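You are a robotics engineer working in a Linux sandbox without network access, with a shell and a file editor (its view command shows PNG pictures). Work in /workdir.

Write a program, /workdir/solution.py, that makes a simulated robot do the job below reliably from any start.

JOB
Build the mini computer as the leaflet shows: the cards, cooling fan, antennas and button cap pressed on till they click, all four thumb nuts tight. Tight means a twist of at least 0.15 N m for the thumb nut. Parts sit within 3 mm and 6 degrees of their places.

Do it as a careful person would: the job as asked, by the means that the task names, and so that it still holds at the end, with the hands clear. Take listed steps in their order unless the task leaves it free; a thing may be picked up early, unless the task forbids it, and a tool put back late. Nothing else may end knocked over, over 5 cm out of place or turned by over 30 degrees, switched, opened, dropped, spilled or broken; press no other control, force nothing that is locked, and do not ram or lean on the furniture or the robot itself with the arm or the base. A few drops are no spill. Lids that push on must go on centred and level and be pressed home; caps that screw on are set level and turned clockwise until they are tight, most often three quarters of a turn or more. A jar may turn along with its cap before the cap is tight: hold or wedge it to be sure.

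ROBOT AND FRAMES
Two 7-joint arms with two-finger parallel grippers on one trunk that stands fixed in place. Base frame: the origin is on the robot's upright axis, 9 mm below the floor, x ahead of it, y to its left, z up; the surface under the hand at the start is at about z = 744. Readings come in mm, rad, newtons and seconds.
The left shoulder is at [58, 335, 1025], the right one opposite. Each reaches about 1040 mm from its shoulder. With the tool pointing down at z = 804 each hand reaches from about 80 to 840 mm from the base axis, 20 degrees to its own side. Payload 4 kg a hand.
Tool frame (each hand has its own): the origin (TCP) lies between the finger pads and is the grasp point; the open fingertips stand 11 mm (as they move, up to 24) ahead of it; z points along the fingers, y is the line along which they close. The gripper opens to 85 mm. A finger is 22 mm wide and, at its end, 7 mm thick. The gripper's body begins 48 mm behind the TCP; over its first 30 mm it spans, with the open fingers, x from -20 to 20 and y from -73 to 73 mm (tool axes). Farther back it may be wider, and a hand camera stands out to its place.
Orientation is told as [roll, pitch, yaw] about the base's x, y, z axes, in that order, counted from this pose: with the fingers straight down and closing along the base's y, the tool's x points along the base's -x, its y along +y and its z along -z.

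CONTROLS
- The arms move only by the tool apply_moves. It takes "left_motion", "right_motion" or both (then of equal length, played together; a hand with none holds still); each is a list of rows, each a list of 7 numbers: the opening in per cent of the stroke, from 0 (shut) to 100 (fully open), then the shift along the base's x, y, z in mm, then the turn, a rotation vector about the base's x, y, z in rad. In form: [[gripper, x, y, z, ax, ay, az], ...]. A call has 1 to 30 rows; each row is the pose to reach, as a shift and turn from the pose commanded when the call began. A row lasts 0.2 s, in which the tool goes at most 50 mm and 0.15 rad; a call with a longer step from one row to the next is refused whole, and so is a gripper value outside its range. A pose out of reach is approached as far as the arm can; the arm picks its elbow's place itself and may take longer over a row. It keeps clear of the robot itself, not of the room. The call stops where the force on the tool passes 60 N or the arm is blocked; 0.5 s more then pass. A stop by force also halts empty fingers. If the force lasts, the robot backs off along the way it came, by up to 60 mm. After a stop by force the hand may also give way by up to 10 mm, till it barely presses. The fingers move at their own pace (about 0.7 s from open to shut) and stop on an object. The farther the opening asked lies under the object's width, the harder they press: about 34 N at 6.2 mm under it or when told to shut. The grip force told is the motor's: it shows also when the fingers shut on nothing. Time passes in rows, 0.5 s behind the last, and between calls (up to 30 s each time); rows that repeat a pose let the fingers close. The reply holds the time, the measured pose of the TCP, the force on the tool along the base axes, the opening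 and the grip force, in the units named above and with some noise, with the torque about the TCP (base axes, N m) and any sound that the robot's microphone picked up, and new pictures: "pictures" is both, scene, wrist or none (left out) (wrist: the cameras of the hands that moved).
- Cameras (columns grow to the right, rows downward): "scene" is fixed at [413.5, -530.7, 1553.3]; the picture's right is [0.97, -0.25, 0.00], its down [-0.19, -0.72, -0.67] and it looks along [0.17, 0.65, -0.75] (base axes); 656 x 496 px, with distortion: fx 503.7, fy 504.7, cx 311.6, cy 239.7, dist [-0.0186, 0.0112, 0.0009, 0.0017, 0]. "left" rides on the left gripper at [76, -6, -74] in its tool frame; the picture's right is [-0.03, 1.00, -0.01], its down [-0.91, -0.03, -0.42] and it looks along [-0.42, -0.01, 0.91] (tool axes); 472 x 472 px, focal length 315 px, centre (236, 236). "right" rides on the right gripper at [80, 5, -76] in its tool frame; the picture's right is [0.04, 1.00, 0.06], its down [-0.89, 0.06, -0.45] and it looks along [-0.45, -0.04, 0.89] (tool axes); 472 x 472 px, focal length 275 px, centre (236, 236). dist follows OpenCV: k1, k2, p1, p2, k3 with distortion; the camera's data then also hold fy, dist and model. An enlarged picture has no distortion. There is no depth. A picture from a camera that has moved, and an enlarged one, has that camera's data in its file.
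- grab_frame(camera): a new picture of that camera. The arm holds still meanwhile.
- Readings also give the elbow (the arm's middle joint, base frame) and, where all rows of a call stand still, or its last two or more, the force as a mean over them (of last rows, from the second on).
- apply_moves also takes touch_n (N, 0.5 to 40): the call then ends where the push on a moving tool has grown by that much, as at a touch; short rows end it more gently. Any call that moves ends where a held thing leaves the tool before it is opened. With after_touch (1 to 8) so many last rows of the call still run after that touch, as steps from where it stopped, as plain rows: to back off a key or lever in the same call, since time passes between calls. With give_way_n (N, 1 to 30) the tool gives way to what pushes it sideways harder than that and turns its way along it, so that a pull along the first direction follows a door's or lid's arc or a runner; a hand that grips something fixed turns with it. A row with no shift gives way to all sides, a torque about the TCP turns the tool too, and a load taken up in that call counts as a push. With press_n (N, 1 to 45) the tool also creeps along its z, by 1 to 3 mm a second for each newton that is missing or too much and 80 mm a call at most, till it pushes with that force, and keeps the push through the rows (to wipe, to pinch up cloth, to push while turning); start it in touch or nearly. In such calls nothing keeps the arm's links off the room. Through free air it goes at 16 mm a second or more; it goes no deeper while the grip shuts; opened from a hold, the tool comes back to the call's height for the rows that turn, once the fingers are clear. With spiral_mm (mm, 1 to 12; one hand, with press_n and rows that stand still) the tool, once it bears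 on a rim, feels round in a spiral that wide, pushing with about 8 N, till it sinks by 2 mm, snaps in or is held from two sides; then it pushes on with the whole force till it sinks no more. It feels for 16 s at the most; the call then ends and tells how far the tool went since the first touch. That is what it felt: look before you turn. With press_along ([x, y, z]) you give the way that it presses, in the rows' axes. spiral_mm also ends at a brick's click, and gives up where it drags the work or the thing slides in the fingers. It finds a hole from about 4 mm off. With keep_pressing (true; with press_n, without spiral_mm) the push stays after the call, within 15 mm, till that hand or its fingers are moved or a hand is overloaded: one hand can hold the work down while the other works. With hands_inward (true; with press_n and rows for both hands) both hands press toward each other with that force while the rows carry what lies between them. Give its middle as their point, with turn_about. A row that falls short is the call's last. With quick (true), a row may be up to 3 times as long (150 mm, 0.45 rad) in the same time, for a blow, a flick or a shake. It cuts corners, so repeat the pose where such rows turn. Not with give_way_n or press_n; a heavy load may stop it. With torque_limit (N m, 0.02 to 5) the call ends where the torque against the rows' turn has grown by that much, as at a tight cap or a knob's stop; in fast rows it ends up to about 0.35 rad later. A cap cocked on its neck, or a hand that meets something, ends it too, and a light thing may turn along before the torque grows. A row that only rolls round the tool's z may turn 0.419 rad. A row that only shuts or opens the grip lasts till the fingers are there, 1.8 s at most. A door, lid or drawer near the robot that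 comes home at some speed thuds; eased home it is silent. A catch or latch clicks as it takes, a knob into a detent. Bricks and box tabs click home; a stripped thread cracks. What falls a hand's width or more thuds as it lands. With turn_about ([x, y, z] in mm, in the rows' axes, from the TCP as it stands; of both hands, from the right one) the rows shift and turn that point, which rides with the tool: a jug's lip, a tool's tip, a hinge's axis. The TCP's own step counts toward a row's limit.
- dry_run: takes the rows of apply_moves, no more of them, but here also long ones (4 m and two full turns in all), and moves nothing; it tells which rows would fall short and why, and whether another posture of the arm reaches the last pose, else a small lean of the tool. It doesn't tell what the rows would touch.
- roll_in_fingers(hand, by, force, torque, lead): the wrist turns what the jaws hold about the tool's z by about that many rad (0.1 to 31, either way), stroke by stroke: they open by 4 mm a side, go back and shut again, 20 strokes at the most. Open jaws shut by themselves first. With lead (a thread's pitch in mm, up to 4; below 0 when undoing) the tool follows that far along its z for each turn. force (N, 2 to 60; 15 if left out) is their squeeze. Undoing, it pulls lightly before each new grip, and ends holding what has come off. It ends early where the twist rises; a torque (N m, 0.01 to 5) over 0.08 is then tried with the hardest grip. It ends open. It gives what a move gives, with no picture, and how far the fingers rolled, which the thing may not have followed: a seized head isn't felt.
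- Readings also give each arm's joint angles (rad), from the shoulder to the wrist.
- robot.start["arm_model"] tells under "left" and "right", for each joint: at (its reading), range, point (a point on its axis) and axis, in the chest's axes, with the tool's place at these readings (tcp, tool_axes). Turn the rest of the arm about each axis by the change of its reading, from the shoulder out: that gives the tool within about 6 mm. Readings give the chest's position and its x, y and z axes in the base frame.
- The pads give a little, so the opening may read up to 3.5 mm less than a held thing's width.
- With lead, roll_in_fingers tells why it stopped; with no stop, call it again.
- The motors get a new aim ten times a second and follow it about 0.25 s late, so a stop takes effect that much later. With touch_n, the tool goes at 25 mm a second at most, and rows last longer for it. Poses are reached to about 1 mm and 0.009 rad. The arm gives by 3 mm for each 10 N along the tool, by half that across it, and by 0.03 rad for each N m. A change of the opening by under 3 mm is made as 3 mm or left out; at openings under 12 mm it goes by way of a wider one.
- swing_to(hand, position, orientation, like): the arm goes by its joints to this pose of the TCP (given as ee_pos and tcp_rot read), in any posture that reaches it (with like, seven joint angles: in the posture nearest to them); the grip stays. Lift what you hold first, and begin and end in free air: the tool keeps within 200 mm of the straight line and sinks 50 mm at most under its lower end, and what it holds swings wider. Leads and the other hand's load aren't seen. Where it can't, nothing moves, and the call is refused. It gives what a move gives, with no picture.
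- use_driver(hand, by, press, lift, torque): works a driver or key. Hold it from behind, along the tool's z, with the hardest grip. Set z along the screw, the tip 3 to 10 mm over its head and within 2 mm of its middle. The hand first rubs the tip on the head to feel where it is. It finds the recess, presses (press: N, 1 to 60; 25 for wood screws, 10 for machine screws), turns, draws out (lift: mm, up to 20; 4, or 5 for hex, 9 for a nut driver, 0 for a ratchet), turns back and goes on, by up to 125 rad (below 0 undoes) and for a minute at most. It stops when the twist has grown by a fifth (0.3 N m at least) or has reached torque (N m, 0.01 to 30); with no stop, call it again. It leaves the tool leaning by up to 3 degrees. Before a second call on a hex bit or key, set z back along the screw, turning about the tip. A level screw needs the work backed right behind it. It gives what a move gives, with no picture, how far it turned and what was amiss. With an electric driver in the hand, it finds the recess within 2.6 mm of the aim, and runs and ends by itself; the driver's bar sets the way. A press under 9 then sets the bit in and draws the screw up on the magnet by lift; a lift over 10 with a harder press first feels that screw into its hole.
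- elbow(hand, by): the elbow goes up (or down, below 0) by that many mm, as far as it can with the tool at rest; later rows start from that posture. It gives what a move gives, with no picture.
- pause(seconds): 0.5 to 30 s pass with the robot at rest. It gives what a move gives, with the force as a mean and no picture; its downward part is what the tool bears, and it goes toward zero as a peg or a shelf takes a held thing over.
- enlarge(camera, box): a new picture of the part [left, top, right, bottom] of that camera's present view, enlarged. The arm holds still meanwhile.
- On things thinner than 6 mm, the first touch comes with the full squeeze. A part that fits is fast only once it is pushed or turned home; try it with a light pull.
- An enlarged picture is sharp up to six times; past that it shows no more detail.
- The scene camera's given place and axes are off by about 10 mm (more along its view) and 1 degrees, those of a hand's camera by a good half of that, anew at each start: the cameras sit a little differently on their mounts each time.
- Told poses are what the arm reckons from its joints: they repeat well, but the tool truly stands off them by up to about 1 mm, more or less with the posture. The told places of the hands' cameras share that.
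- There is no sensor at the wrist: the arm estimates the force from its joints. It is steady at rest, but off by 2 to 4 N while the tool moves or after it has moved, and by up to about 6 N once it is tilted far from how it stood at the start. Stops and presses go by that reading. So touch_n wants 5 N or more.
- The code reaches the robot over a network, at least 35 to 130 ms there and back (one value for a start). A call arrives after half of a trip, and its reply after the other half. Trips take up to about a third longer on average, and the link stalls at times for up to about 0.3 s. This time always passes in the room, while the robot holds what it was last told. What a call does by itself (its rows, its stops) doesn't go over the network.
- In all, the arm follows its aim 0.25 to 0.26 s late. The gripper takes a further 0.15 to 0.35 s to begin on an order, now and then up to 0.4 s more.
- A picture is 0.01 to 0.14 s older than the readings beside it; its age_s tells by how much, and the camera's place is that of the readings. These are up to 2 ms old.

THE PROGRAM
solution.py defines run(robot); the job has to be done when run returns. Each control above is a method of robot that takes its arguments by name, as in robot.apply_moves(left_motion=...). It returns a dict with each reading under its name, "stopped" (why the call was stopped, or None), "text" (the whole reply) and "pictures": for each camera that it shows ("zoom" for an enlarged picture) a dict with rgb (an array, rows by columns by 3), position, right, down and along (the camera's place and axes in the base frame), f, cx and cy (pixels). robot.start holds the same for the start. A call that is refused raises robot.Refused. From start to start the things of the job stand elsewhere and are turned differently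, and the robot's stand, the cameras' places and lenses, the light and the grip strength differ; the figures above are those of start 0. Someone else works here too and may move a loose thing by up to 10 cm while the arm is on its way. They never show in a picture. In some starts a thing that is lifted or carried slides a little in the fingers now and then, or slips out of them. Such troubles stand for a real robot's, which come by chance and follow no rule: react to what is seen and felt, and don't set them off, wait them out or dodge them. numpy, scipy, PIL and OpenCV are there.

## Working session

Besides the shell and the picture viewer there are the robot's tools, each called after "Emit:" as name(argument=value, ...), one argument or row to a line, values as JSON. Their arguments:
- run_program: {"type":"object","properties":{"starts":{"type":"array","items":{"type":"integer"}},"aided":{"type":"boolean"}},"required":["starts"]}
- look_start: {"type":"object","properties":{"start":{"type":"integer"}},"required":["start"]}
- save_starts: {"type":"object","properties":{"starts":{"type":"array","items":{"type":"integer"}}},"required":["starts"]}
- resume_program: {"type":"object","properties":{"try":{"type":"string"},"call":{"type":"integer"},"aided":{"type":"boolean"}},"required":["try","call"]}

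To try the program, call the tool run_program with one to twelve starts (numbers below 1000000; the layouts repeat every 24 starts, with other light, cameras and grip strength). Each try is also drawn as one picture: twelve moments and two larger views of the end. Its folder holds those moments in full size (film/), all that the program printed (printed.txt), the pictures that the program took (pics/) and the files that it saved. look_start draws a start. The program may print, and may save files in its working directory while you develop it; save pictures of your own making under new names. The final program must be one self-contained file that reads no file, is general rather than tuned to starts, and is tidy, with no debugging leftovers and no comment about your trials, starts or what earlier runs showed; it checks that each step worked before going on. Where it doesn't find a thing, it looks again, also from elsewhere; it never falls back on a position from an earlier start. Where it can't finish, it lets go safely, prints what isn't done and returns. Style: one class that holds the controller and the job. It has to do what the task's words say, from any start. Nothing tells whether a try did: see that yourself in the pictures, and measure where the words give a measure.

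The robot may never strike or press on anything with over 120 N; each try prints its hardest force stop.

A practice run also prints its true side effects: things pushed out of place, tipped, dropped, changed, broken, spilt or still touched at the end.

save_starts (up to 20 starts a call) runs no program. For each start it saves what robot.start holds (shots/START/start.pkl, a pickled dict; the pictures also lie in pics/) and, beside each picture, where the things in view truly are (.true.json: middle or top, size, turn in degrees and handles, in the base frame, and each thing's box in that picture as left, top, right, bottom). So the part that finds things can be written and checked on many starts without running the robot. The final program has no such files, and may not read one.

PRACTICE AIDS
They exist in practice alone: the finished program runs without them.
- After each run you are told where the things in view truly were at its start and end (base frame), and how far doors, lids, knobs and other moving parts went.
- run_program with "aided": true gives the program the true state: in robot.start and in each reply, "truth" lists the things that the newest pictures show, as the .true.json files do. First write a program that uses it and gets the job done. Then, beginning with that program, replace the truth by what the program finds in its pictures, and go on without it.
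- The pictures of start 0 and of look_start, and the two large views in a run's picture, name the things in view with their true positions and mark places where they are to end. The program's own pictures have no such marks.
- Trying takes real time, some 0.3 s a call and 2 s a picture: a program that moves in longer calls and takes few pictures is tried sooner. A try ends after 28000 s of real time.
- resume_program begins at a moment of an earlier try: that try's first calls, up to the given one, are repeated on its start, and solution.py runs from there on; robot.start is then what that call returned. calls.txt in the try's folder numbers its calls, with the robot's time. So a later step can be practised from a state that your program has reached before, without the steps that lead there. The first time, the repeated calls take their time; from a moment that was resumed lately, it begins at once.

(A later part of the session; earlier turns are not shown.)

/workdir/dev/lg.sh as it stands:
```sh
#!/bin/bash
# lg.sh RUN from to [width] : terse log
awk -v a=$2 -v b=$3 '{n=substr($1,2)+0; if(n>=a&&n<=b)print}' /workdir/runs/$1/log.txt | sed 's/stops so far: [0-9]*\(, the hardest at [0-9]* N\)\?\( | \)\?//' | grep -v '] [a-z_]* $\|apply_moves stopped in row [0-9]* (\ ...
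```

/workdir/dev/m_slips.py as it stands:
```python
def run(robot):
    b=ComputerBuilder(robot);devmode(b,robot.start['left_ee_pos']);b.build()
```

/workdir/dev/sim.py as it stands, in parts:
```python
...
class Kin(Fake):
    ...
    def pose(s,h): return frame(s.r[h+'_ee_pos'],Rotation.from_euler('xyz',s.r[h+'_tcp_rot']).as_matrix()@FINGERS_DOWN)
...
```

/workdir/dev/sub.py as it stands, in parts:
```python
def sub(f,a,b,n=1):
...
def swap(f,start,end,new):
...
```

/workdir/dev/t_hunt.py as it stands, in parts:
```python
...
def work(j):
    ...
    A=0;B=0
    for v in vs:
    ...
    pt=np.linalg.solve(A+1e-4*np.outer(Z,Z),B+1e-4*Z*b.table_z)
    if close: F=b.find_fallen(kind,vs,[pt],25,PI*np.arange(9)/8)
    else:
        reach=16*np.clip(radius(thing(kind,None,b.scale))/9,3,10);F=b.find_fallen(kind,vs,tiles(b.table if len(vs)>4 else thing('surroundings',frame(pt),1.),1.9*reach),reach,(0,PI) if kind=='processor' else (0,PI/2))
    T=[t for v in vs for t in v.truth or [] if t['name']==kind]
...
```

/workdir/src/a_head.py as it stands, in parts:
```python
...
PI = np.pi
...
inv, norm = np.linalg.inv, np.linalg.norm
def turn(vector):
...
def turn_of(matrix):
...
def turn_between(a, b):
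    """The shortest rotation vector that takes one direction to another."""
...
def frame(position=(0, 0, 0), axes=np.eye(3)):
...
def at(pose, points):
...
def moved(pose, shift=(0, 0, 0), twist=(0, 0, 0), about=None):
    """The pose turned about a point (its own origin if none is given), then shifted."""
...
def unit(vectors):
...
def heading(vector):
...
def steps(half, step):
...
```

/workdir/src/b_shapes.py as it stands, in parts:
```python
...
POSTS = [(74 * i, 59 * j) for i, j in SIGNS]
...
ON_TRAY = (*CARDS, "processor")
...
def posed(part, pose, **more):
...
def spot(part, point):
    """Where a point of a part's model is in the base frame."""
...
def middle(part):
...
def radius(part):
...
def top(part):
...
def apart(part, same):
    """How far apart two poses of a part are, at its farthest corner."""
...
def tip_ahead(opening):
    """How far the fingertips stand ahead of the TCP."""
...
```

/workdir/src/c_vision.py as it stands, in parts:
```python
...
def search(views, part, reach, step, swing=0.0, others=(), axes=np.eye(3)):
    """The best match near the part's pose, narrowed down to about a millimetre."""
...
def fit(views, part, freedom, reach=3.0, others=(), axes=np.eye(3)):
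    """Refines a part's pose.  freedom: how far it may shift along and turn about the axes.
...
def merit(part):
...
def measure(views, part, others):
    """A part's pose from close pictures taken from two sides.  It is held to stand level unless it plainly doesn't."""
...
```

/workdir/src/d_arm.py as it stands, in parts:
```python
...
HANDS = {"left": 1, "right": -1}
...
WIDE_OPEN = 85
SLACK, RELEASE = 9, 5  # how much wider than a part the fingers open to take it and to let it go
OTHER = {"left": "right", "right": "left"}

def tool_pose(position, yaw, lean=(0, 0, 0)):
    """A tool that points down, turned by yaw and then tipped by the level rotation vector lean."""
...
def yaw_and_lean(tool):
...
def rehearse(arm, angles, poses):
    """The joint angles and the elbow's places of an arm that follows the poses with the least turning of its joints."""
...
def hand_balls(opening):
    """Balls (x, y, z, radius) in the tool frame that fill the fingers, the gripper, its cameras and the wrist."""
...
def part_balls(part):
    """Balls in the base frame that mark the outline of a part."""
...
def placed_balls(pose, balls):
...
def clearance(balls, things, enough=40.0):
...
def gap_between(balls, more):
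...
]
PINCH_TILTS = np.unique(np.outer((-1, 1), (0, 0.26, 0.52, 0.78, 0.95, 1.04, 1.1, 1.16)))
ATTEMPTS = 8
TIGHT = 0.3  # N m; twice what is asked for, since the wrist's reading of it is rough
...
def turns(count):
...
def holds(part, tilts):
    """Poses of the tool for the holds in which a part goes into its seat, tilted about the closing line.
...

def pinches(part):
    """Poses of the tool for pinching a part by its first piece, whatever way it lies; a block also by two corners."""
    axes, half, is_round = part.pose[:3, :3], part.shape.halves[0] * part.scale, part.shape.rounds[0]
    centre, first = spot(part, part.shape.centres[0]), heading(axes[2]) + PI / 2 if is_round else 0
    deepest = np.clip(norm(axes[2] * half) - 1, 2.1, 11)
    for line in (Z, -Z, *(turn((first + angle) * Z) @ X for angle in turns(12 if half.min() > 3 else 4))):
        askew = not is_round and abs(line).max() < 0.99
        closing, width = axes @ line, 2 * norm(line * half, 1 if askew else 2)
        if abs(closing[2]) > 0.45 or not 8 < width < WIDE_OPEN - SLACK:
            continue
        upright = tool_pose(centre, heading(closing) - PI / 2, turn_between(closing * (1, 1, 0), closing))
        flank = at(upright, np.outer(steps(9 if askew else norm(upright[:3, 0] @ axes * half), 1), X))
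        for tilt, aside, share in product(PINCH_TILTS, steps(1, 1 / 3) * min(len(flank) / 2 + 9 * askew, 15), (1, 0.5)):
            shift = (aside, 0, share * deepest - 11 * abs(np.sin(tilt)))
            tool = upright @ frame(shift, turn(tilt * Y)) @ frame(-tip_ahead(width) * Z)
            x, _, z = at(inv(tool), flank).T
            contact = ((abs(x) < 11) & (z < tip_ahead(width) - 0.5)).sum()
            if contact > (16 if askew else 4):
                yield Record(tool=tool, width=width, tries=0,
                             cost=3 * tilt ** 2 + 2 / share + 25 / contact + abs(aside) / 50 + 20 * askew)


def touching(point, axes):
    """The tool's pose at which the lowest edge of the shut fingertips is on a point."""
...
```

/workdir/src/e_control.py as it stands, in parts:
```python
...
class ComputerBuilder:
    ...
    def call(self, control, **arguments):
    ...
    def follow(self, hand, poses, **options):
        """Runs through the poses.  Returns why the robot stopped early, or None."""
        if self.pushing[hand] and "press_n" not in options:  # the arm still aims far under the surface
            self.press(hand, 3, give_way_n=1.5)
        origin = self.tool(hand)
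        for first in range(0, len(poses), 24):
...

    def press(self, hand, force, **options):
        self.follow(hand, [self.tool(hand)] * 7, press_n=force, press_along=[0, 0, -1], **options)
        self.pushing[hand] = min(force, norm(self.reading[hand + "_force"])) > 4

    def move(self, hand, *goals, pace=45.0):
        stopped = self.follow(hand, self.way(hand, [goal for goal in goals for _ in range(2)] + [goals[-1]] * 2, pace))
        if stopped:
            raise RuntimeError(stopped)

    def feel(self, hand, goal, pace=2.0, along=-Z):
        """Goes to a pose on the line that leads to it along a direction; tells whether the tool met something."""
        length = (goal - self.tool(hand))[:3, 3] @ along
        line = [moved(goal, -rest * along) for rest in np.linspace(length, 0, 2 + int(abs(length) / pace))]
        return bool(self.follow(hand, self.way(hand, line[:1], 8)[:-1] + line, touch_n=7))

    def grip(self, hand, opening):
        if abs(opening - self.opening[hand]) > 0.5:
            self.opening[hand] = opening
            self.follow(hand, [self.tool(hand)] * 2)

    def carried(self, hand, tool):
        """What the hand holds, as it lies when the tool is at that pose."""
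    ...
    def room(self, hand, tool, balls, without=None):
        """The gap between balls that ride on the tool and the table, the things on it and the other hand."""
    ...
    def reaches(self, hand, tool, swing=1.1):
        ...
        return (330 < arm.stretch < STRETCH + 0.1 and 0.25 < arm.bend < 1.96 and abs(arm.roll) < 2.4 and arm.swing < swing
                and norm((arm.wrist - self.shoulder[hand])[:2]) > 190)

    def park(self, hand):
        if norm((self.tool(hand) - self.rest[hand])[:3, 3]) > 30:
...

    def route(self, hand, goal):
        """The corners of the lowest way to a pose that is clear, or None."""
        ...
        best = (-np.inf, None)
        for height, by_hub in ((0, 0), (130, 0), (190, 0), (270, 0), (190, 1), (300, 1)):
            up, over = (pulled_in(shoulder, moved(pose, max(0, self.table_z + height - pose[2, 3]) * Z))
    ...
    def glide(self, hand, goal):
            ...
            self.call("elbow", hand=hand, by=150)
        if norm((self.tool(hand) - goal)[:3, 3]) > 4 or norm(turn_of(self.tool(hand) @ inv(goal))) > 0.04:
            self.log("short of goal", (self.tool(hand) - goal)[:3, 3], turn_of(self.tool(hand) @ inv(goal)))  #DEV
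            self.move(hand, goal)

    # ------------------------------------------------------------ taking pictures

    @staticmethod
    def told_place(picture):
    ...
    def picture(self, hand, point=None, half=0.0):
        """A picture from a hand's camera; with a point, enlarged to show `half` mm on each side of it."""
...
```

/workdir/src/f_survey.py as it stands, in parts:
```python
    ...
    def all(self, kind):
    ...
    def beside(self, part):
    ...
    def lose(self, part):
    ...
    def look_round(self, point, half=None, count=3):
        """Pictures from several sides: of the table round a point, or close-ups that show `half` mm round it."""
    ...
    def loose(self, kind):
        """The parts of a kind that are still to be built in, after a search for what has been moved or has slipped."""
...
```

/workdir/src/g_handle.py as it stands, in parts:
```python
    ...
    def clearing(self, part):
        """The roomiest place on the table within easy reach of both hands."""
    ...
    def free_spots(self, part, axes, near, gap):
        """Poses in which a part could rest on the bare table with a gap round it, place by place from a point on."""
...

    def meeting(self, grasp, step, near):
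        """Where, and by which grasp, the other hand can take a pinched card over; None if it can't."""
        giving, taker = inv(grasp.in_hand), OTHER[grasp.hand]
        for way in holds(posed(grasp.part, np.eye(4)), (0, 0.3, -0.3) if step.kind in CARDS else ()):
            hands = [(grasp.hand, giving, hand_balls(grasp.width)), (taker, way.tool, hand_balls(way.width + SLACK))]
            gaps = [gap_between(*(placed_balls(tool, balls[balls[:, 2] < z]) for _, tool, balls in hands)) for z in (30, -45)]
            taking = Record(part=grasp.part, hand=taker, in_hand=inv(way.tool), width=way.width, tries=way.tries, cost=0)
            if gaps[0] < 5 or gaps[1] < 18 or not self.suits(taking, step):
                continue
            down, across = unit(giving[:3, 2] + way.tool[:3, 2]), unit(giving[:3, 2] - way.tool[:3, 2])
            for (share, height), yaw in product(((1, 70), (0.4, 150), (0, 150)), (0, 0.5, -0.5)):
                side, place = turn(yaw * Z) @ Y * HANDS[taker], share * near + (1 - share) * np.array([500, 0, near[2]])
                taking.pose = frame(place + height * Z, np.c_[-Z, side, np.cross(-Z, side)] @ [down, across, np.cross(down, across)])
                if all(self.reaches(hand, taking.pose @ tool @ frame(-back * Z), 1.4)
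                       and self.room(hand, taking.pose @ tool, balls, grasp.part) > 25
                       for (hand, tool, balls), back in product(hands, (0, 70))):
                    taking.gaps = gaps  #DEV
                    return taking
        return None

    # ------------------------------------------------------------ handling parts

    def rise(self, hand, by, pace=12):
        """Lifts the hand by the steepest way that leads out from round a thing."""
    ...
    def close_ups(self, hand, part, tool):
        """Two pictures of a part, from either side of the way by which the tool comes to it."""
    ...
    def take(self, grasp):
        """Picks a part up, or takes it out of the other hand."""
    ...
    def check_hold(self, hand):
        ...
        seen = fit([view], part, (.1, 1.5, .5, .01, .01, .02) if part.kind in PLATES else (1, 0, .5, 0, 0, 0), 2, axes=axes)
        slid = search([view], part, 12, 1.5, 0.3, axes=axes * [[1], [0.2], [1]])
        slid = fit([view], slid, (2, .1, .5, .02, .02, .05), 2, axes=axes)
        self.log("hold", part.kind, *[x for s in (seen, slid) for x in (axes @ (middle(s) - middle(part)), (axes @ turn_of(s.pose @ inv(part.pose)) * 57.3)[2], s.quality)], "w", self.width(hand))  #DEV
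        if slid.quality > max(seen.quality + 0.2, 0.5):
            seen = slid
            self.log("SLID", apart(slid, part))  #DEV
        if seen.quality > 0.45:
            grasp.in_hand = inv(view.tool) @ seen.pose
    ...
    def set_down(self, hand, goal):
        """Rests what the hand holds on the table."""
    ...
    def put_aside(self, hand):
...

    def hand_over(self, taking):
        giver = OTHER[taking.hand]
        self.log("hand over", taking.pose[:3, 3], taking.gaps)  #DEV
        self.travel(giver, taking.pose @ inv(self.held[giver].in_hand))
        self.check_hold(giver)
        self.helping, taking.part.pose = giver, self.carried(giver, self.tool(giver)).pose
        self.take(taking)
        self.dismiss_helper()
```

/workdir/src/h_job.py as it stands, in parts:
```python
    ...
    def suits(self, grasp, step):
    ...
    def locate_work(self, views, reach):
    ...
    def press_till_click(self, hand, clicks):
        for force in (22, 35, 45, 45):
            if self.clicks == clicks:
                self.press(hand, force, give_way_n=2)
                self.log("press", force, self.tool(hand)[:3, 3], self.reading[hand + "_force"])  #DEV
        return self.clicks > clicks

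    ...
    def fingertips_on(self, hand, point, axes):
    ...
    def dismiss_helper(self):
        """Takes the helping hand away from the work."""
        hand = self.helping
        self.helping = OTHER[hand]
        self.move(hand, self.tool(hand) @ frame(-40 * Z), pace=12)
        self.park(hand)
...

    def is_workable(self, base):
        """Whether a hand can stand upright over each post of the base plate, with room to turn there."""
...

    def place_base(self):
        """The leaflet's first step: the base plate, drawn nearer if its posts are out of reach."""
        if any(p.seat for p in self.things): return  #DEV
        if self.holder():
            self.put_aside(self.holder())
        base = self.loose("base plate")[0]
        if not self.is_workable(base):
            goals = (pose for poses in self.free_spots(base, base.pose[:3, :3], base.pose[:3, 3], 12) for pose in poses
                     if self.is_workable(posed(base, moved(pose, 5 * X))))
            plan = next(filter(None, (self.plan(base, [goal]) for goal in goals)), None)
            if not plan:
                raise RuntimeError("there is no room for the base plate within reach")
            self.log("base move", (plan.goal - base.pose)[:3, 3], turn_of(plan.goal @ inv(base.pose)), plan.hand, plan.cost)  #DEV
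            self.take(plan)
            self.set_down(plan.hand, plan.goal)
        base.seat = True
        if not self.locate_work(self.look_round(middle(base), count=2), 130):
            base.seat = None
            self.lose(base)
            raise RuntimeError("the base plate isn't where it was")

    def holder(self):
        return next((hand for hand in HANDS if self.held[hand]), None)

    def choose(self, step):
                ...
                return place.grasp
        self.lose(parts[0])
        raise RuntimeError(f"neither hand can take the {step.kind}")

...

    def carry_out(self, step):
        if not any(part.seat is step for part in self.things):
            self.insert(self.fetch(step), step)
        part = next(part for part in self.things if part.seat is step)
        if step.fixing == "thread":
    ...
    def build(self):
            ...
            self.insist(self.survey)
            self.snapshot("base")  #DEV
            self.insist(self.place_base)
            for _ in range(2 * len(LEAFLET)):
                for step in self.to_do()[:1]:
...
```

```bash
cd /workdir; grep -h -A1 "short of goal" runs/025_start{2,12}/log.txt | cut -c1-200; grep -h "out of reach" runs/025_start{0,1,2,4,6,11,12,13,14,15}/log.txt | sed 's/.*can: //' | cut -c1-150 | head; grep -h "tight way" runs/025_start{0,1,2,4,6,11,12,13,14,15}/log.txt | cut -d' ' -f5 | tr '\n' ' '; python3 - <<'P'
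import re,glob,numpy as np
Q=[eval(re.search(r' q (\[.*?\])',l).group(1)) for s in (0,1,2,4,6,11,12,13,14,15) for l in open(f'runs/025_start{s}/trace.txt')]
print(np.min(Q,0),np.max(Q,0))
P
dev/lg.sh 025_start2 440 560 150 | grep "DROP\|TROUBLE\|look\|aside\|] spacer" | head -20
```

```text
[465 v139] short of goal [-24.96  98.69   1.19] [-0.01  0.    0.01]
[466 v139] apply_moves left hand out of reach, approached as far as the arm can: row 1 (row 1: the arm would meet the other arm; short by 34.0 mm and 0.0 rad)
--
[476 v141] short of goal [ 0.03  0.   61.14] [0. 0. 0.]
[477 v141] apply_moves left hand out of reach, approached as far as the arm can: row 1 (row 1: the arm would meet the other arm; short by 29.0 mm and 0.0 rad)
--
[516 v153] short of goal [ 1.58 -6.46 71.21] [-0.32  0.17  0.09]
[517 v153] apply_moves left hand out of reach, approached as far as the arm can: row 1 (row 1: the arm would meet the other arm; short by 18.0 mm and 0.087 rad)
--
[66 v25] short of goal [ 0.43 -1.13  3.84] [ 0.02 -0.02 -0.  ]
[76 v28] work base plate [ 4.4  -0.02] -1.44 0.23 0.9 501
row 1 (row 1: the arm would meet the other arm; short by 3.0 mm and 0.017 rad)
row 1 (row 1: the arm would meet the other arm; short by 33.0 mm and 0.0 rad)
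row 1 (row 1: the arm would meet the other arm; short by 34.0 mm and 0.0 rad)
row 10 (row 10: the arm would meet the other arm; short by 18.0 mm and 0.0 rad)
row 1 (row 1: the arm would meet the other arm; short by 29.0 mm and 0.0 rad)
row 8 (row 8: the arm would meet the other arm; short by 6.0 mm and 0.0 rad)
row 2 (row 2: the arm would meet the other arm; short by 6.0 mm and 0.0 rad)
row 20 (row 20: the arm would meet the other arm; short by 1.0 mm and 0.052 rad)
row 1 (row 1: the arm would meet the other arm; short by 24.0 mm and 0.0 rad)
row 1 (row 1: the arm would meet the other arm; short by 18.0 mm and 0.087 rad)
-inf [-1.292 -0.035 -1.314  0.037 -1.363  0.138 -2.559] [1.787 1.618 1.328 2.244 1.426 1.951 2.292]
[447 v136] look spacer [ 0.19 -0.33  0.34] 89.94 0.68 0.93 89.94 0.93 0.26
[454 v137] aside [ 358.82 -225.68  741.24] [0.97 0.26 0.  ] -2.88 [-0.  0.  0.]
[467 v140] look spacer [-0.69  1.11 -0.41] 90.17 0.64 0.91 90.17 0.91 0.17
[474 v141] aside [ 380.   -220.    778.43] [ 0. -0. -1.] -2.88 [ 0.2  -0.76  0.  ]
[488 v144] look spacer [ 0.42 -6.88 -2.5 ] 0.0 0.05 0.06 3.25 0.06 0.06
[488 v144] TROUBLE the spacer isn't where it was
[496 v147] spacer [([366, -269, 741], 89, 0.76, 0.99), ([366, -269, 741], 89, 0.76, 0.99), ([366, -269, 741], 89, 0.76, 0.99), ([367, -264, 741], 89, 
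[502 v150] spacer [([367, -269, 741], 90, 0.68, 0.96), ([367, -269, 741], 90, 0.68, 0.96), ([367, -269, 741], 90, 0.68, 0.96), ([367, -269, 741], 90, 
[507 v152] look spacer [ 0.05  0.33 -0.08] 89.69 0.68 0.95 89.69 0.95 0.19
[514 v153] aside [ 380.   -220.    734.56] [0. 0. 1.] -2.86 [ 0.29 -1.    0.  ]
[528 v156] look spacer [-5.16 -5.75  0.42] 0.0 0.02 0.01 0.36 0.01 0.01
[528 v156] TROUBLE the spacer isn't where it was
[535 v159] spacer [([409, -182, 741], 89, 0.74, 0.99), ([409, -182, 741], 89, 0.74, 0.99), ([405, -187, 741], 89, 0.5, 0.7), ([415, -174, 741], 90, 0.
[542 v162] spacer [([409, -182, 741], 90, 0.66, 0.97), ([409, -182, 741], 90, 0.66, 0.97), ([409, -182, 741], 90, 0.66, 0.96), ([409, -182, 741], 90, 
[548 v164] look spacer [-0.3  -0.04 -0.34] 89.69 0.67 0.96 89.69 0.96 0.27
[555 v165] aside [ 380.   -220.    734.56] [0. 0. 1.] 0.73 [-0.7   0.77  0.  ]
```

```bash
cd /workdir/dev; grep "^6[56] " ../runs/025_start12/trace.txt | sed 's/ F \[.*\] w/ w/' | cut -c1-230; cat > e.py <<'P'
from sub import *
# --- pinches back to square ones
swap('d_arm.py','def pinches(part):','def touching','''def pinches(part):
    """Poses of the tool for pinching a part by its first piece, whatever way it lies."""
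    axes, half, is_round = part.pose[:3, :3], part.shape.halves[0] * part.scale, part.shape.rounds[0]
    centre, first = spot(part, part.shape.centres[0]), heading(axes[2]) + PI / 2 if is_round else 0
    deepest = np.clip(norm(axes[2] * half) - 1, 2.1, 11)
    for line in (Z, -Z, *(turn((first + angle) * Z) @ X for angle in turns(12 if is_round else 4))):
        closing, width = axes @ line, 2 * norm(line * half)
        if abs(closing[2]) > 0.45 or not 8 < width < WIDE_OPEN - SLACK:
            continue
        upright = tool_pose(centre, heading(closing) - PI / 2, turn_between(closing * (1, 1, 0), closing))
        flank = at(upright, np.outer(steps(norm(upright[:3, 0] @ axes * half), 1), X))
        for tilt, aside, share in product(steps(1.05, PI / 12), steps(1, 1 / 3) * min(len(flank) / 2, 15), (1, 0.5)):
            shift = (aside, 0, share * deepest - 11 * abs(np.sin(tilt)))
            tool = upright @ frame(shift, turn(tilt * Y)) @ frame(-tip_ahead(width) * Z)
            x, _, z = at(inv(tool), flank).T
            contact = ((abs(x) < 11) & (z < tip_ahead(width) - 0.5)).sum()
            if contact > 4:
                yield Record(tool=tool, width=width, cost=3 * tilt ** 2 + 2 / share + 25 / contact + abs(aside) / 50, tries=0)


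''')
swap('d_arm.py','PINCH_TILTS =','ATTEMPTS =','')
sub('d_arm.py','''OTHER = {''','''EASY_POSTURE = [0, 0.3, 0, 1.7, 0, 1.3, 0]
OTHER = {''')
# --- control
sub('e_control.py','''        if self.pushing[hand] and "press_n" not in options:  # the arm still aims far under the surface
            self.press(hand, 3, give_way_n=1.5)
''','''        if "press_n" not in options:
            self.ease(hand)
''')
swap('e_control.py','    def press(self','    def move(self','''    def press(self, hand, force, **options):
        stopped = self.follow(hand, [self.tool(hand)] * 7, press_n=force, press_along=[0, 0, -1], **options)
        self.pushing[hand] = min(force, norm(self.reading[hand + "_force"])) > 4
        return stopped

    def ease(self, hand):
        """Ends a press, after which the arm would go on aiming far under the surface."""
        if self.pushing[hand]:
            self.press(hand, 3, give_way_n=1.5)

''')
sub('e_control.py','''        return bool(self.follow(hand, self.way(hand, line[:1], 8)[:-1] + line, touch_n=7))
''','''        touched = bool(self.follow(hand, self.way(hand, line[:1], 8)[:-1] + line, touch_n=7))
        if not touched and not self.is_at(hand, goal):
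            raise RuntimeError("the arm falls short")
        return touched

    def is_at(self, hand, goal):
        return norm((self.tool(hand) - goal)[:3, 3]) < 5 and norm(turn_of(self.tool(hand) @ inv(goal))) < 0.05
''')
sub('e_control.py','''            self.opening[hand] = opening
''','''            self.ease(hand)
            self.opening[hand] = opening
''')
sub('e_control.py','''                and norm((arm.wrist - self.shoulder[hand])[:2]) > 190)
''','''                and all(norm((arm.wrist - shoulder)[:2]) > 190 for shoulder in self.shoulder.values()))
''')
swap('e_control.py','    def park(self','    def route(self','''    def is_contorted(self, hand):
        """Whether the shoulder or the wrist has turned over, as it can in passing its straight position."""
        angles = self.reading[hand + "_joint angles"]
        return max(abs(angles[2]), abs(angles[4])) > 2.0

    def park(self, hand):
        if norm((self.tool(hand) - self.rest[hand])[:3, 3]) > 30:
            self.glide(hand, self.rest[hand])
        if self.is_contorted(hand):
            self.call("swing_to", hand=hand, position=list(self.reading[hand + "_ee_pos"]),
                      orientation=list(self.reading[hand + "_tcp_rot"]), like=EASY_POSTURE)
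            self.log("SWUNG", self.reading[hand + "_joint angles"])  #DEV

    def travel(self, hand, goal):
        """Goes to a pose, once the other hand is out of the way."""
        if self.helping != OTHER[hand]:
            self.park(OTHER[hand])
        if self.is_contorted(hand):
            self.park(hand)
        self.glide(hand, goal)

    def arm_can(self, hand, poses):
        """Whether the arm follows the poses within its limits, with its wrist bent and its elbow off the walls."""
        arm = self.arm[hand]
        angles, elbows = rehearse(arm, np.array(self.reading[hand + "_joint angles"]), poses)
        margins = np.c_[(arm.limits - 0.03 - abs(angles))[:, 3:],
                        [clearance(np.array([(*elbow, 90)]), self.all("walls")) / 300 for elbow in elbows]]
        if not self.is_contorted(hand):
            margins = np.c_[margins, angles[:, 5] - 0.1, 2.0 - abs(angles[:, [2, 4]])]
        return (margins > np.minimum(margins[0], 0) - 0.01).all()

''')
sub('e_control.py','((0, 0), (130, 0), (190, 0), (270, 0), (190, 1), (300, 1))','((0, 0), (130, 0), (160, 0), (190, 0), (270, 0), (190, 1), (300, 1))')
sub('e_control.py','''        if norm((self.tool(hand) - goal)[:3, 3]) > 4 or norm(turn_of(self.tool(hand) @ inv(goal))) > 0.04:
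''','''        if not self.is_at(hand, goal):
''')
sub('e_control.py','''            self.move(hand, goal)

''','''            self.move(hand, goal)
        if not self.is_at(hand, goal):
            raise RuntimeError("the arm falls short")

''')
# --- holds
sub('g_handle.py','''        slid = search([view], part, 12, 1.5, 0.3, axes=axes * [[1], [0.2], [1]])
        slid = fit([view], slid, (2, .1, .5, .02, .02, .05), 2, axes=axes)
        self.log("hold", part.kind, *[x for s in (seen, slid) for x in (axes @ (middle(s) - middle(part)), (axes @ turn_of(s.pose @ inv(part.pose)) * 57.3)[2], s.quality)], "w", self.width(hand))  #DEV
        if slid.quality > max(seen.quality + 0.2, 0.5):
            seen = slid
            self.log("SLID", apart(slid, part))  #DEV
''','''        if grasp.width > 6:  # a card that is seen edge-on doesn't show how deep it sits
            slid = search([view], part, 12, 1.5, 0.3, axes=axes * [[1], [0.2], [1]])
            slid = fit([view], slid, (2, .1, .5, .02, .02, .05), 2, axes=axes)
            if slid.quality > max(seen.quality + 0.2, 0.6):
                self.log("SLID", apart(slid, part), seen.quality)  #DEV
                seen = slid
        self.log("hold", part.kind, axes @ (middle(seen) - middle(part)), (axes @ turn_of(seen.pose @ inv(part.pose)) * 57.3)[2], seen.quality, "w", self.width(hand))  #DEV
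''')
swap('g_handle.py','    def hand_over(self',None,'''    def hand_over(self, taking):
        """Shows a pinched part to the other hand, which takes it if it lies in the fingers as expected."""
        giver = OTHER[taking.hand]
        grasp = self.held[giver]
        self.log("hand over", taking.pose[:3, 3], taking.gaps)  #DEV
        grasp.tries -= 1
        self.travel(giver, taking.pose @ inv(grasp.in_hand))
        self.helping, tool, part = giver, self.tool(giver), self.carried(giver, self.tool(giver))
        views = self.close_ups(taking.hand, part, part.pose @ inv(taking.in_hand))
        views.append(self.picture(giver, middle(part), radius(part) + 18))
        seen = measure(views, search(views, part, 9, 3, 0.7, axes=tool[:3, [2, 0, 1]].T), [])
        self.log("shown", middle(seen) - middle(part), turn_of(seen.pose @ inv(part.pose)) * 57.3, seen.score, seen.quality)  #DEV
        if merit(seen) > 0.15:
            grasp.in_hand, taking.part.pose = inv(tool) @ seen.pose, seen.pose
            if apart(seen, part) < 5:
                self.take(taking)
        self.dismiss_helper()

    def rake(self, part):
        """Draws a part that no hand can take to a roomier or nearer place, with the fingertips on top of it."""
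        point, shut, others, options = np.r_[middle(part)[:2], top(part) - 3], hand_balls(0), self.beside(part), []
        inward = unit((self.clearing(part) - point) * (1, 1, 0))
        for hand, tilt, yaw, angle in product(HANDS, (0, 0.3, 0.6, 0.8, 0.9, 0.97), (0, 1.5, -1.5), steps(2.5, 0.5)):
            out, shift = heading(point - self.shoulder[hand]), turn(angle * Z) @ inward * (60 + 50 * tilt)
            tools = [touching(point + t * shift, tool_pose(point, out + PI + yaw, turn(out * Z) @ Y * tilt * (0.3 * t - 1))[:3, :3])
                     for t in np.linspace(0, 1, 5)]
            if all(self.reaches(hand, tool) and self.room(hand, tool, shut, part) > 0 for tool in tools):
                gaps = [clearance(part_balls(posed(part, moved(part.pose, t * shift + 9 * Z))), others, 15) for t in (0.3, 0.6, 1)]
                options.append(Record(hand=hand, tools=tools, cost=5 * tilt + 4 * abs(angle) - min(gaps) - gaps[-1]))
        if options:
            best = min(options, key=cost_of)
            self.log("rake", best.hand, point, (best.tools[-1] - best.tools[0])[:3, 3], *yaw_and_lean(best.tools[0]))  #DEV
            hand, start, end = best.hand, best.tools[0], best.tools[-1]
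            self.fingertips_on(hand, point, start[:3, :3])
            lower = (self.tool(hand) - start)[2, 3] * Z
            self.press(hand, 6, self.way(hand, [moved(end, lower)], 6), give_way_n=12)
            part.pose = moved(part.pose, (self.tool(hand) - start)[:3, 3] * (1, 1, 0))
            self.rise(hand, 90)
''')
sub('e_control.py','''    def press(self, hand, force, **options):
        stopped = self.follow(hand, [self.tool(hand)] * 7,''','''    def press(self, hand, force, poses=None, **options):
        stopped = self.follow(hand, poses or [self.tool(hand)] * 7,''')
swap('g_handle.py','    def meeting(self','    # ------------------------------------------------------------ handling parts','''    def meeting(self, grasp, step, near):
        """Where, and by which grasp, the other hand can take a pinched flat part over; None if it can't."""
        giving, taker = inv(grasp.in_hand), OTHER[grasp.hand]
        for way in holds(posed(grasp.part, np.eye(4)), (0, 0.3, -0.3, 0.6, -0.6) if step.kind in ON_TRAY and grasp.tries > -3 else ()):
            hands = [(grasp.hand, giving, hand_balls(grasp.width)), (taker, way.tool, hand_balls(way.width + SLACK))]
            gaps = [gap_between(*(placed_balls(tool, balls[balls[:, 2] < z]) for _, tool, balls in hands)) for z in (30, -45)]
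            taking = Record(part=grasp.part, hand=taker, in_hand=inv(way.tool), width=way.width, tries=way.tries, cost=0)
            if gaps[0] < 5 or gaps[1] < 18 or giving[:3, 2] @ way.tool[:3, 2] < -0.95 or not self.suits(taking, step):
                continue
            down, across = unit(giving[:3, 2] + way.tool[:3, 2]), unit(giving[:3, 2] - way.tool[:3, 2])
            for (share, height), yaw in product(((1, 70), (0.4, 150), (0, 150)), (0, 0.5, -0.5)):
                side, place = turn(yaw * Z) @ Y * HANDS[taker], share * near + (1 - share) * np.array([500, 0, near[2]])
                taking.pose = frame(place + height * Z, np.c_[-Z, side, np.cross(-Z, side)] @ [down, across, np.cross(down, across)])
                if all(self.reaches(hand, taking.pose @ tool @ frame(-back * Z), 1.6)
                       and self.room(hand, taking.pose @ tool, balls, grasp.part) > 25
                       for (hand, tool, balls), back in product(hands, (0, 70))):
                    taking.gaps = gaps  #DEV
                    return taking
        return None

''')
# --- job
sub('h_job.py','''        hand = self.helping
        self.helping = OTHER[hand]
''','''        hand = OTHER[self.helping] if self.held[self.helping] else self.helping
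        self.helping = OTHER[hand]
''')
sub('h_job.py','"""Takes the helping hand away from the work."""','"""Takes one of two hands that have worked together away from the other."""')
sub('h_job.py','''        for force in (22, 35, 45, 45):
            if self.clicks == clicks:
                self.press(hand, force, give_way_n=2)
                self.log("press", force, self.tool(hand)[:3, 3], self.reading[hand + "_force"])  #DEV
''','''        for force in (22, 35, 41, 45):
            if self.clicks > clicks or self.press(hand, force, give_way_n=2):
                break
            self.log("press", force, self.tool(hand)[:3, 3], self.reading[hand + "_force"])  #DEV
''')
sub('h_job.py','''        self.lose(parts[0])
''','''        self.rake(parts[0])
        self.lose(parts[0])
''')
swap('h_job.py','    def is_workable(self','    def place_base','''    def is_workable(self, base, spare):
        """Whether a hand can stand upright over each post of the base plate and turn there, with some way to spare."""
        points = spot(base, [(*post, 150) for post in POSTS]) + spare * X
        sweep = np.array([(*point + up * Z, 108) for point in points for up in (30, 100)])
        return clearance(sweep, self.all("leaflet") + self.all("walls")) > 0 and all(
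            any(self.reaches(hand, tool_pose(point, PI)) for hand in HANDS) for point in points)

''')
sub('h_job.py','if not self.is_workable(base):','if not self.is_workable(base, 20):')
sub('h_job.py','self.is_workable(posed(base, moved(pose, 5 * X))))','self.is_workable(posed(base, pose), 28))')
sub('h_job.py','''    def carry_out(self, step):
''','''    def carry_out(self, step):
        if sum(bool(part.seat) for part in self.things) < 2:
            self.place_base()
''')
swap('h_job.py','    def place_base(self','    def holder','''    def place_base(self):
        """The leaflet's first step: the base plate, drawn nearer if its posts are out of reach."""
        for base in self.all("base plate"):
            if base.seat and self.is_workable(base, 12):
                return
            base.seat = None
        if self.holder():
            self.put_aside(self.holder())
        base = self.loose("base plate")[0]
        if not self.is_workable(base, 20):
            goals = (pose for poses in self.free_spots(base, base.pose[:3, :3], base.pose[:3, 3], 12) for pose in poses
                     if self.is_workable(posed(base, pose), 28))
            plan = next(filter(None, (self.plan(base, [goal]) for goal in goals)), None)
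            if not plan:
                raise RuntimeError("there is no room for the base plate within reach")
            self.log("base move", (plan.goal - base.pose)[:3, 3], turn_of(plan.goal @ inv(base.pose)), plan.hand, plan.cost)  #DEV
            self.take(plan)
            self.set_down(plan.hand, plan.goal)
        views, base.seat = self.look_round(middle(base), count=2), True
        if not self.locate_work(views, 130):
            self.lose(base)
            raise RuntimeError("the base plate isn't where it was")

''')
sub('h_job.py','''            self.snapshot("base")  #DEV
            self.insist(self.place_base)
''','')
P
python3 e.py
sed -i "s/PI\*np.arange(9)\/8/steps(PI,PI\/8)/; s/(0,PI) if kind=='processor' else (0,PI\/2)/steps(PI,PI if kind=='processor' else PI\/2)/" t_hunt.py
python3 t_hunt.py '(card|stick) (46|63|66|78|81|4[0-9]|5[0-9])$' 025_start6 025_start4 025_start12 025_start15 025_start0 2>&1 | cut -c1-150 | head -24
```

```text
65 grab_frame right {'camera': 'right'} t 172.1 [585.5, -87.4, 823.0] [0.054, 0.003, 2.499] w 6.1 82.7 q [0.634, 0.894, 0.377, 1.246, -0.293, 1.101, -0.883] [329.0, -140.0, 1287.0] 
66 apply_moves right {'right_motion': 5} t 173.7 [552.8, -81.6, 835.9] [-0.023, -0.002, 2.326] w 6.1 82.6 q [0.688, 0.78, 0.4, 1.447, -0.353, 0.963, -1.009] [294.1, -146.1, 1322.0] 
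6 v63 networ W3 13s | 0.58 t92/90 e2 | 0.37 t168/90 e137 | 0.29 t169/90 e130 
6 v66 networ C3 8s | 0.72 t90/90 e1 | 0.15 t53/90 e8 
4 v78 storag W3 14s | 0.48 t104/102 e1 | 0.14 t105/102 e20 | 0.12 t113/102 e247 
4 v81 storag C3 9s | 0.54 t102/102 e1 | 0.14 t77/102 e10 | 0.07 t47/102 e13 
12 v49 memory W3 11s | 0.37 t66/69 e1 | 0.20 t111/69 e8 | 0.14 t15/69 e13 
12 v52 memory C3 10s | 0.53 t69/69 e2 | 0.29 t121/69 e9 | 0.28 t100/69 e9 
15 v46 memory W3 11s | 0.05 t65/0 e25 | 0.01 t178/0 e9 
15 v49 memory C3 11s | 0.02 t31/0 e173 | 0.02 t44/0 e145 | 0.01 t140/0 e165 
15 v52 memory C3 7s | 0.06 t11/180 e101 | 0.06 t10/180 e79 | 0.06 t9/180 e71 
15 v55 memory C3 11s | 0.09 t25/0 e139 | 0.08 t25/0 e143 | 0.04 t63/0 e153 
0 v46 memory W3 11s | 0.53 t104/104 e0 | 0.16 t70/104 e9 | 0.09 t5/104 e13 
0 v49 memory C3 9s | 0.60 t105/104 e1 | 0.16 t74/104 e9 
```

```bash
cd /workdir && wc -l src/*.py && ls dev && ls runs | tail -15 && cat dev/build.sh dev/slips.sh dev/resume.sh dev/lg.sh
```

```text
    75 src/a_head.py
   224 src/b_shapes.py
   297 src/c_vision.py
   228 src/d_arm.py
   264 src/e_control.py
   225 src/f_survey.py
   246 src/g_handle.py
   350 src/h_job.py
    27 src/y_dev.py
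     4 src/z_run.py
  1940 total
ba0.py
base.py
build.sh
dims.py
drops.py
dry.py
e.py
known.py
lg.sh
lib.py
m_dev.py
m_drag.py
m_drops.py
m_exp.py
m_resume.py
m_slips.py
m_survey.py
m_torque.py
mont.py
ortho0.py
resume.sh
show.py
sim.py
slips.sh
slipstat.py
state.py
sub.py
t.py
t1.py
t2.py
t_cal.py
t_cal2.py
t_cpu.py
t_dim.py
t_dry2.py
t_fallen.py
t_find.py
t_hunt.py
t_ik.py
t_ik2.py
t_slide.py
t_stock.py
t_table.py
util.py
023_start5
023_start9
024_start5
025_start0
025_start1
025_start11
025_start12
025_start13
025_start14
025_start15
025_start2
025_start3
025_start4
025_start6
025_start8
#!/bin/bash
# build.sh main.py [final]
cd /workdir
if [ "$2" = final ]; then cat src/[a-x]_*.py $1 | grep -v '#DEV' > solution.py; else cat src/[a-y]_*.py $1 > solution.py; fi
python3 -c "import ast;ast.parse(open('/workdir/solution.py').read())"; wc -l solution.py
#!/bin/bash
# slips.sh "{start:'early,mid,late[,full]'}" [seed]
cd /workdir; python3 - "$1" ${2:-0} > /tmp/modes.py <<'P'
import sys,pickle
K=dict(m='memory stick',s='storage card',n='network card',p='processor',h='heat sink',f='cooling fan',r='spacer',u='thumb nut',a='antenna',c='button cap',b='main board',t='top plate')
def mode(v):
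    v=(v.split(',')+['']*4)[:4];return [[K[c] for c in w] for w in v[:3]]+[v[3]]
print('\nSEED=',sys.argv[2],'\nMODES=',[(list(map(float,pickle.load(open(f'shots/{s}/start.pkl','rb'))['left_ee_pos'])),mode(v)) for s,v in eval(sys.argv[1]).items()])
P
cat /tmp/modes.py dev/m_dev.py dev/m_slips.py > /tmp/main.py; dev/build.sh /tmp/main.py
#!/bin/bash
# resume.sh RUN CALL main.py
cd /workdir
python3 - $1 $2 > /tmp/state.py <<'P'
import sys,base64,zlib
print("\nSTATE=%r"%base64.b64encode(zlib.compress(open(f'runs/{sys.argv[1]}/state_{int(sys.argv[2]):04d}.pkl','rb').read())).decode())
P
cat /tmp/state.py ${3:-dev/m_resume.py} > /tmp/main.py; dev/build.sh /tmp/main.py
#!/bin/bash
# lg.sh RUN from to [width] : terse log
awk -v a=$2 -v b=$3 '{n=substr($1,2)+0; if(n>=a&&n<=b)print}' /workdir/runs/$1/log.txt | sed 's/stops so far: [0-9]*\(, the hardest at [0-9]* N\)\?\( | \)\?//' | grep -v '] [a-z_]* $\|apply_moves stopped in row [0-9]* (\w* hand): TOUCH\|lookout\|doubt\|stops so far: [0-9]*\(, the hardest at [0-9]* N\)\?$' | sed 's/(\([0-9.]*\))/\1/g; s/\.0\([],]\)/\1/g' | cut -c1-${4:-170}
```

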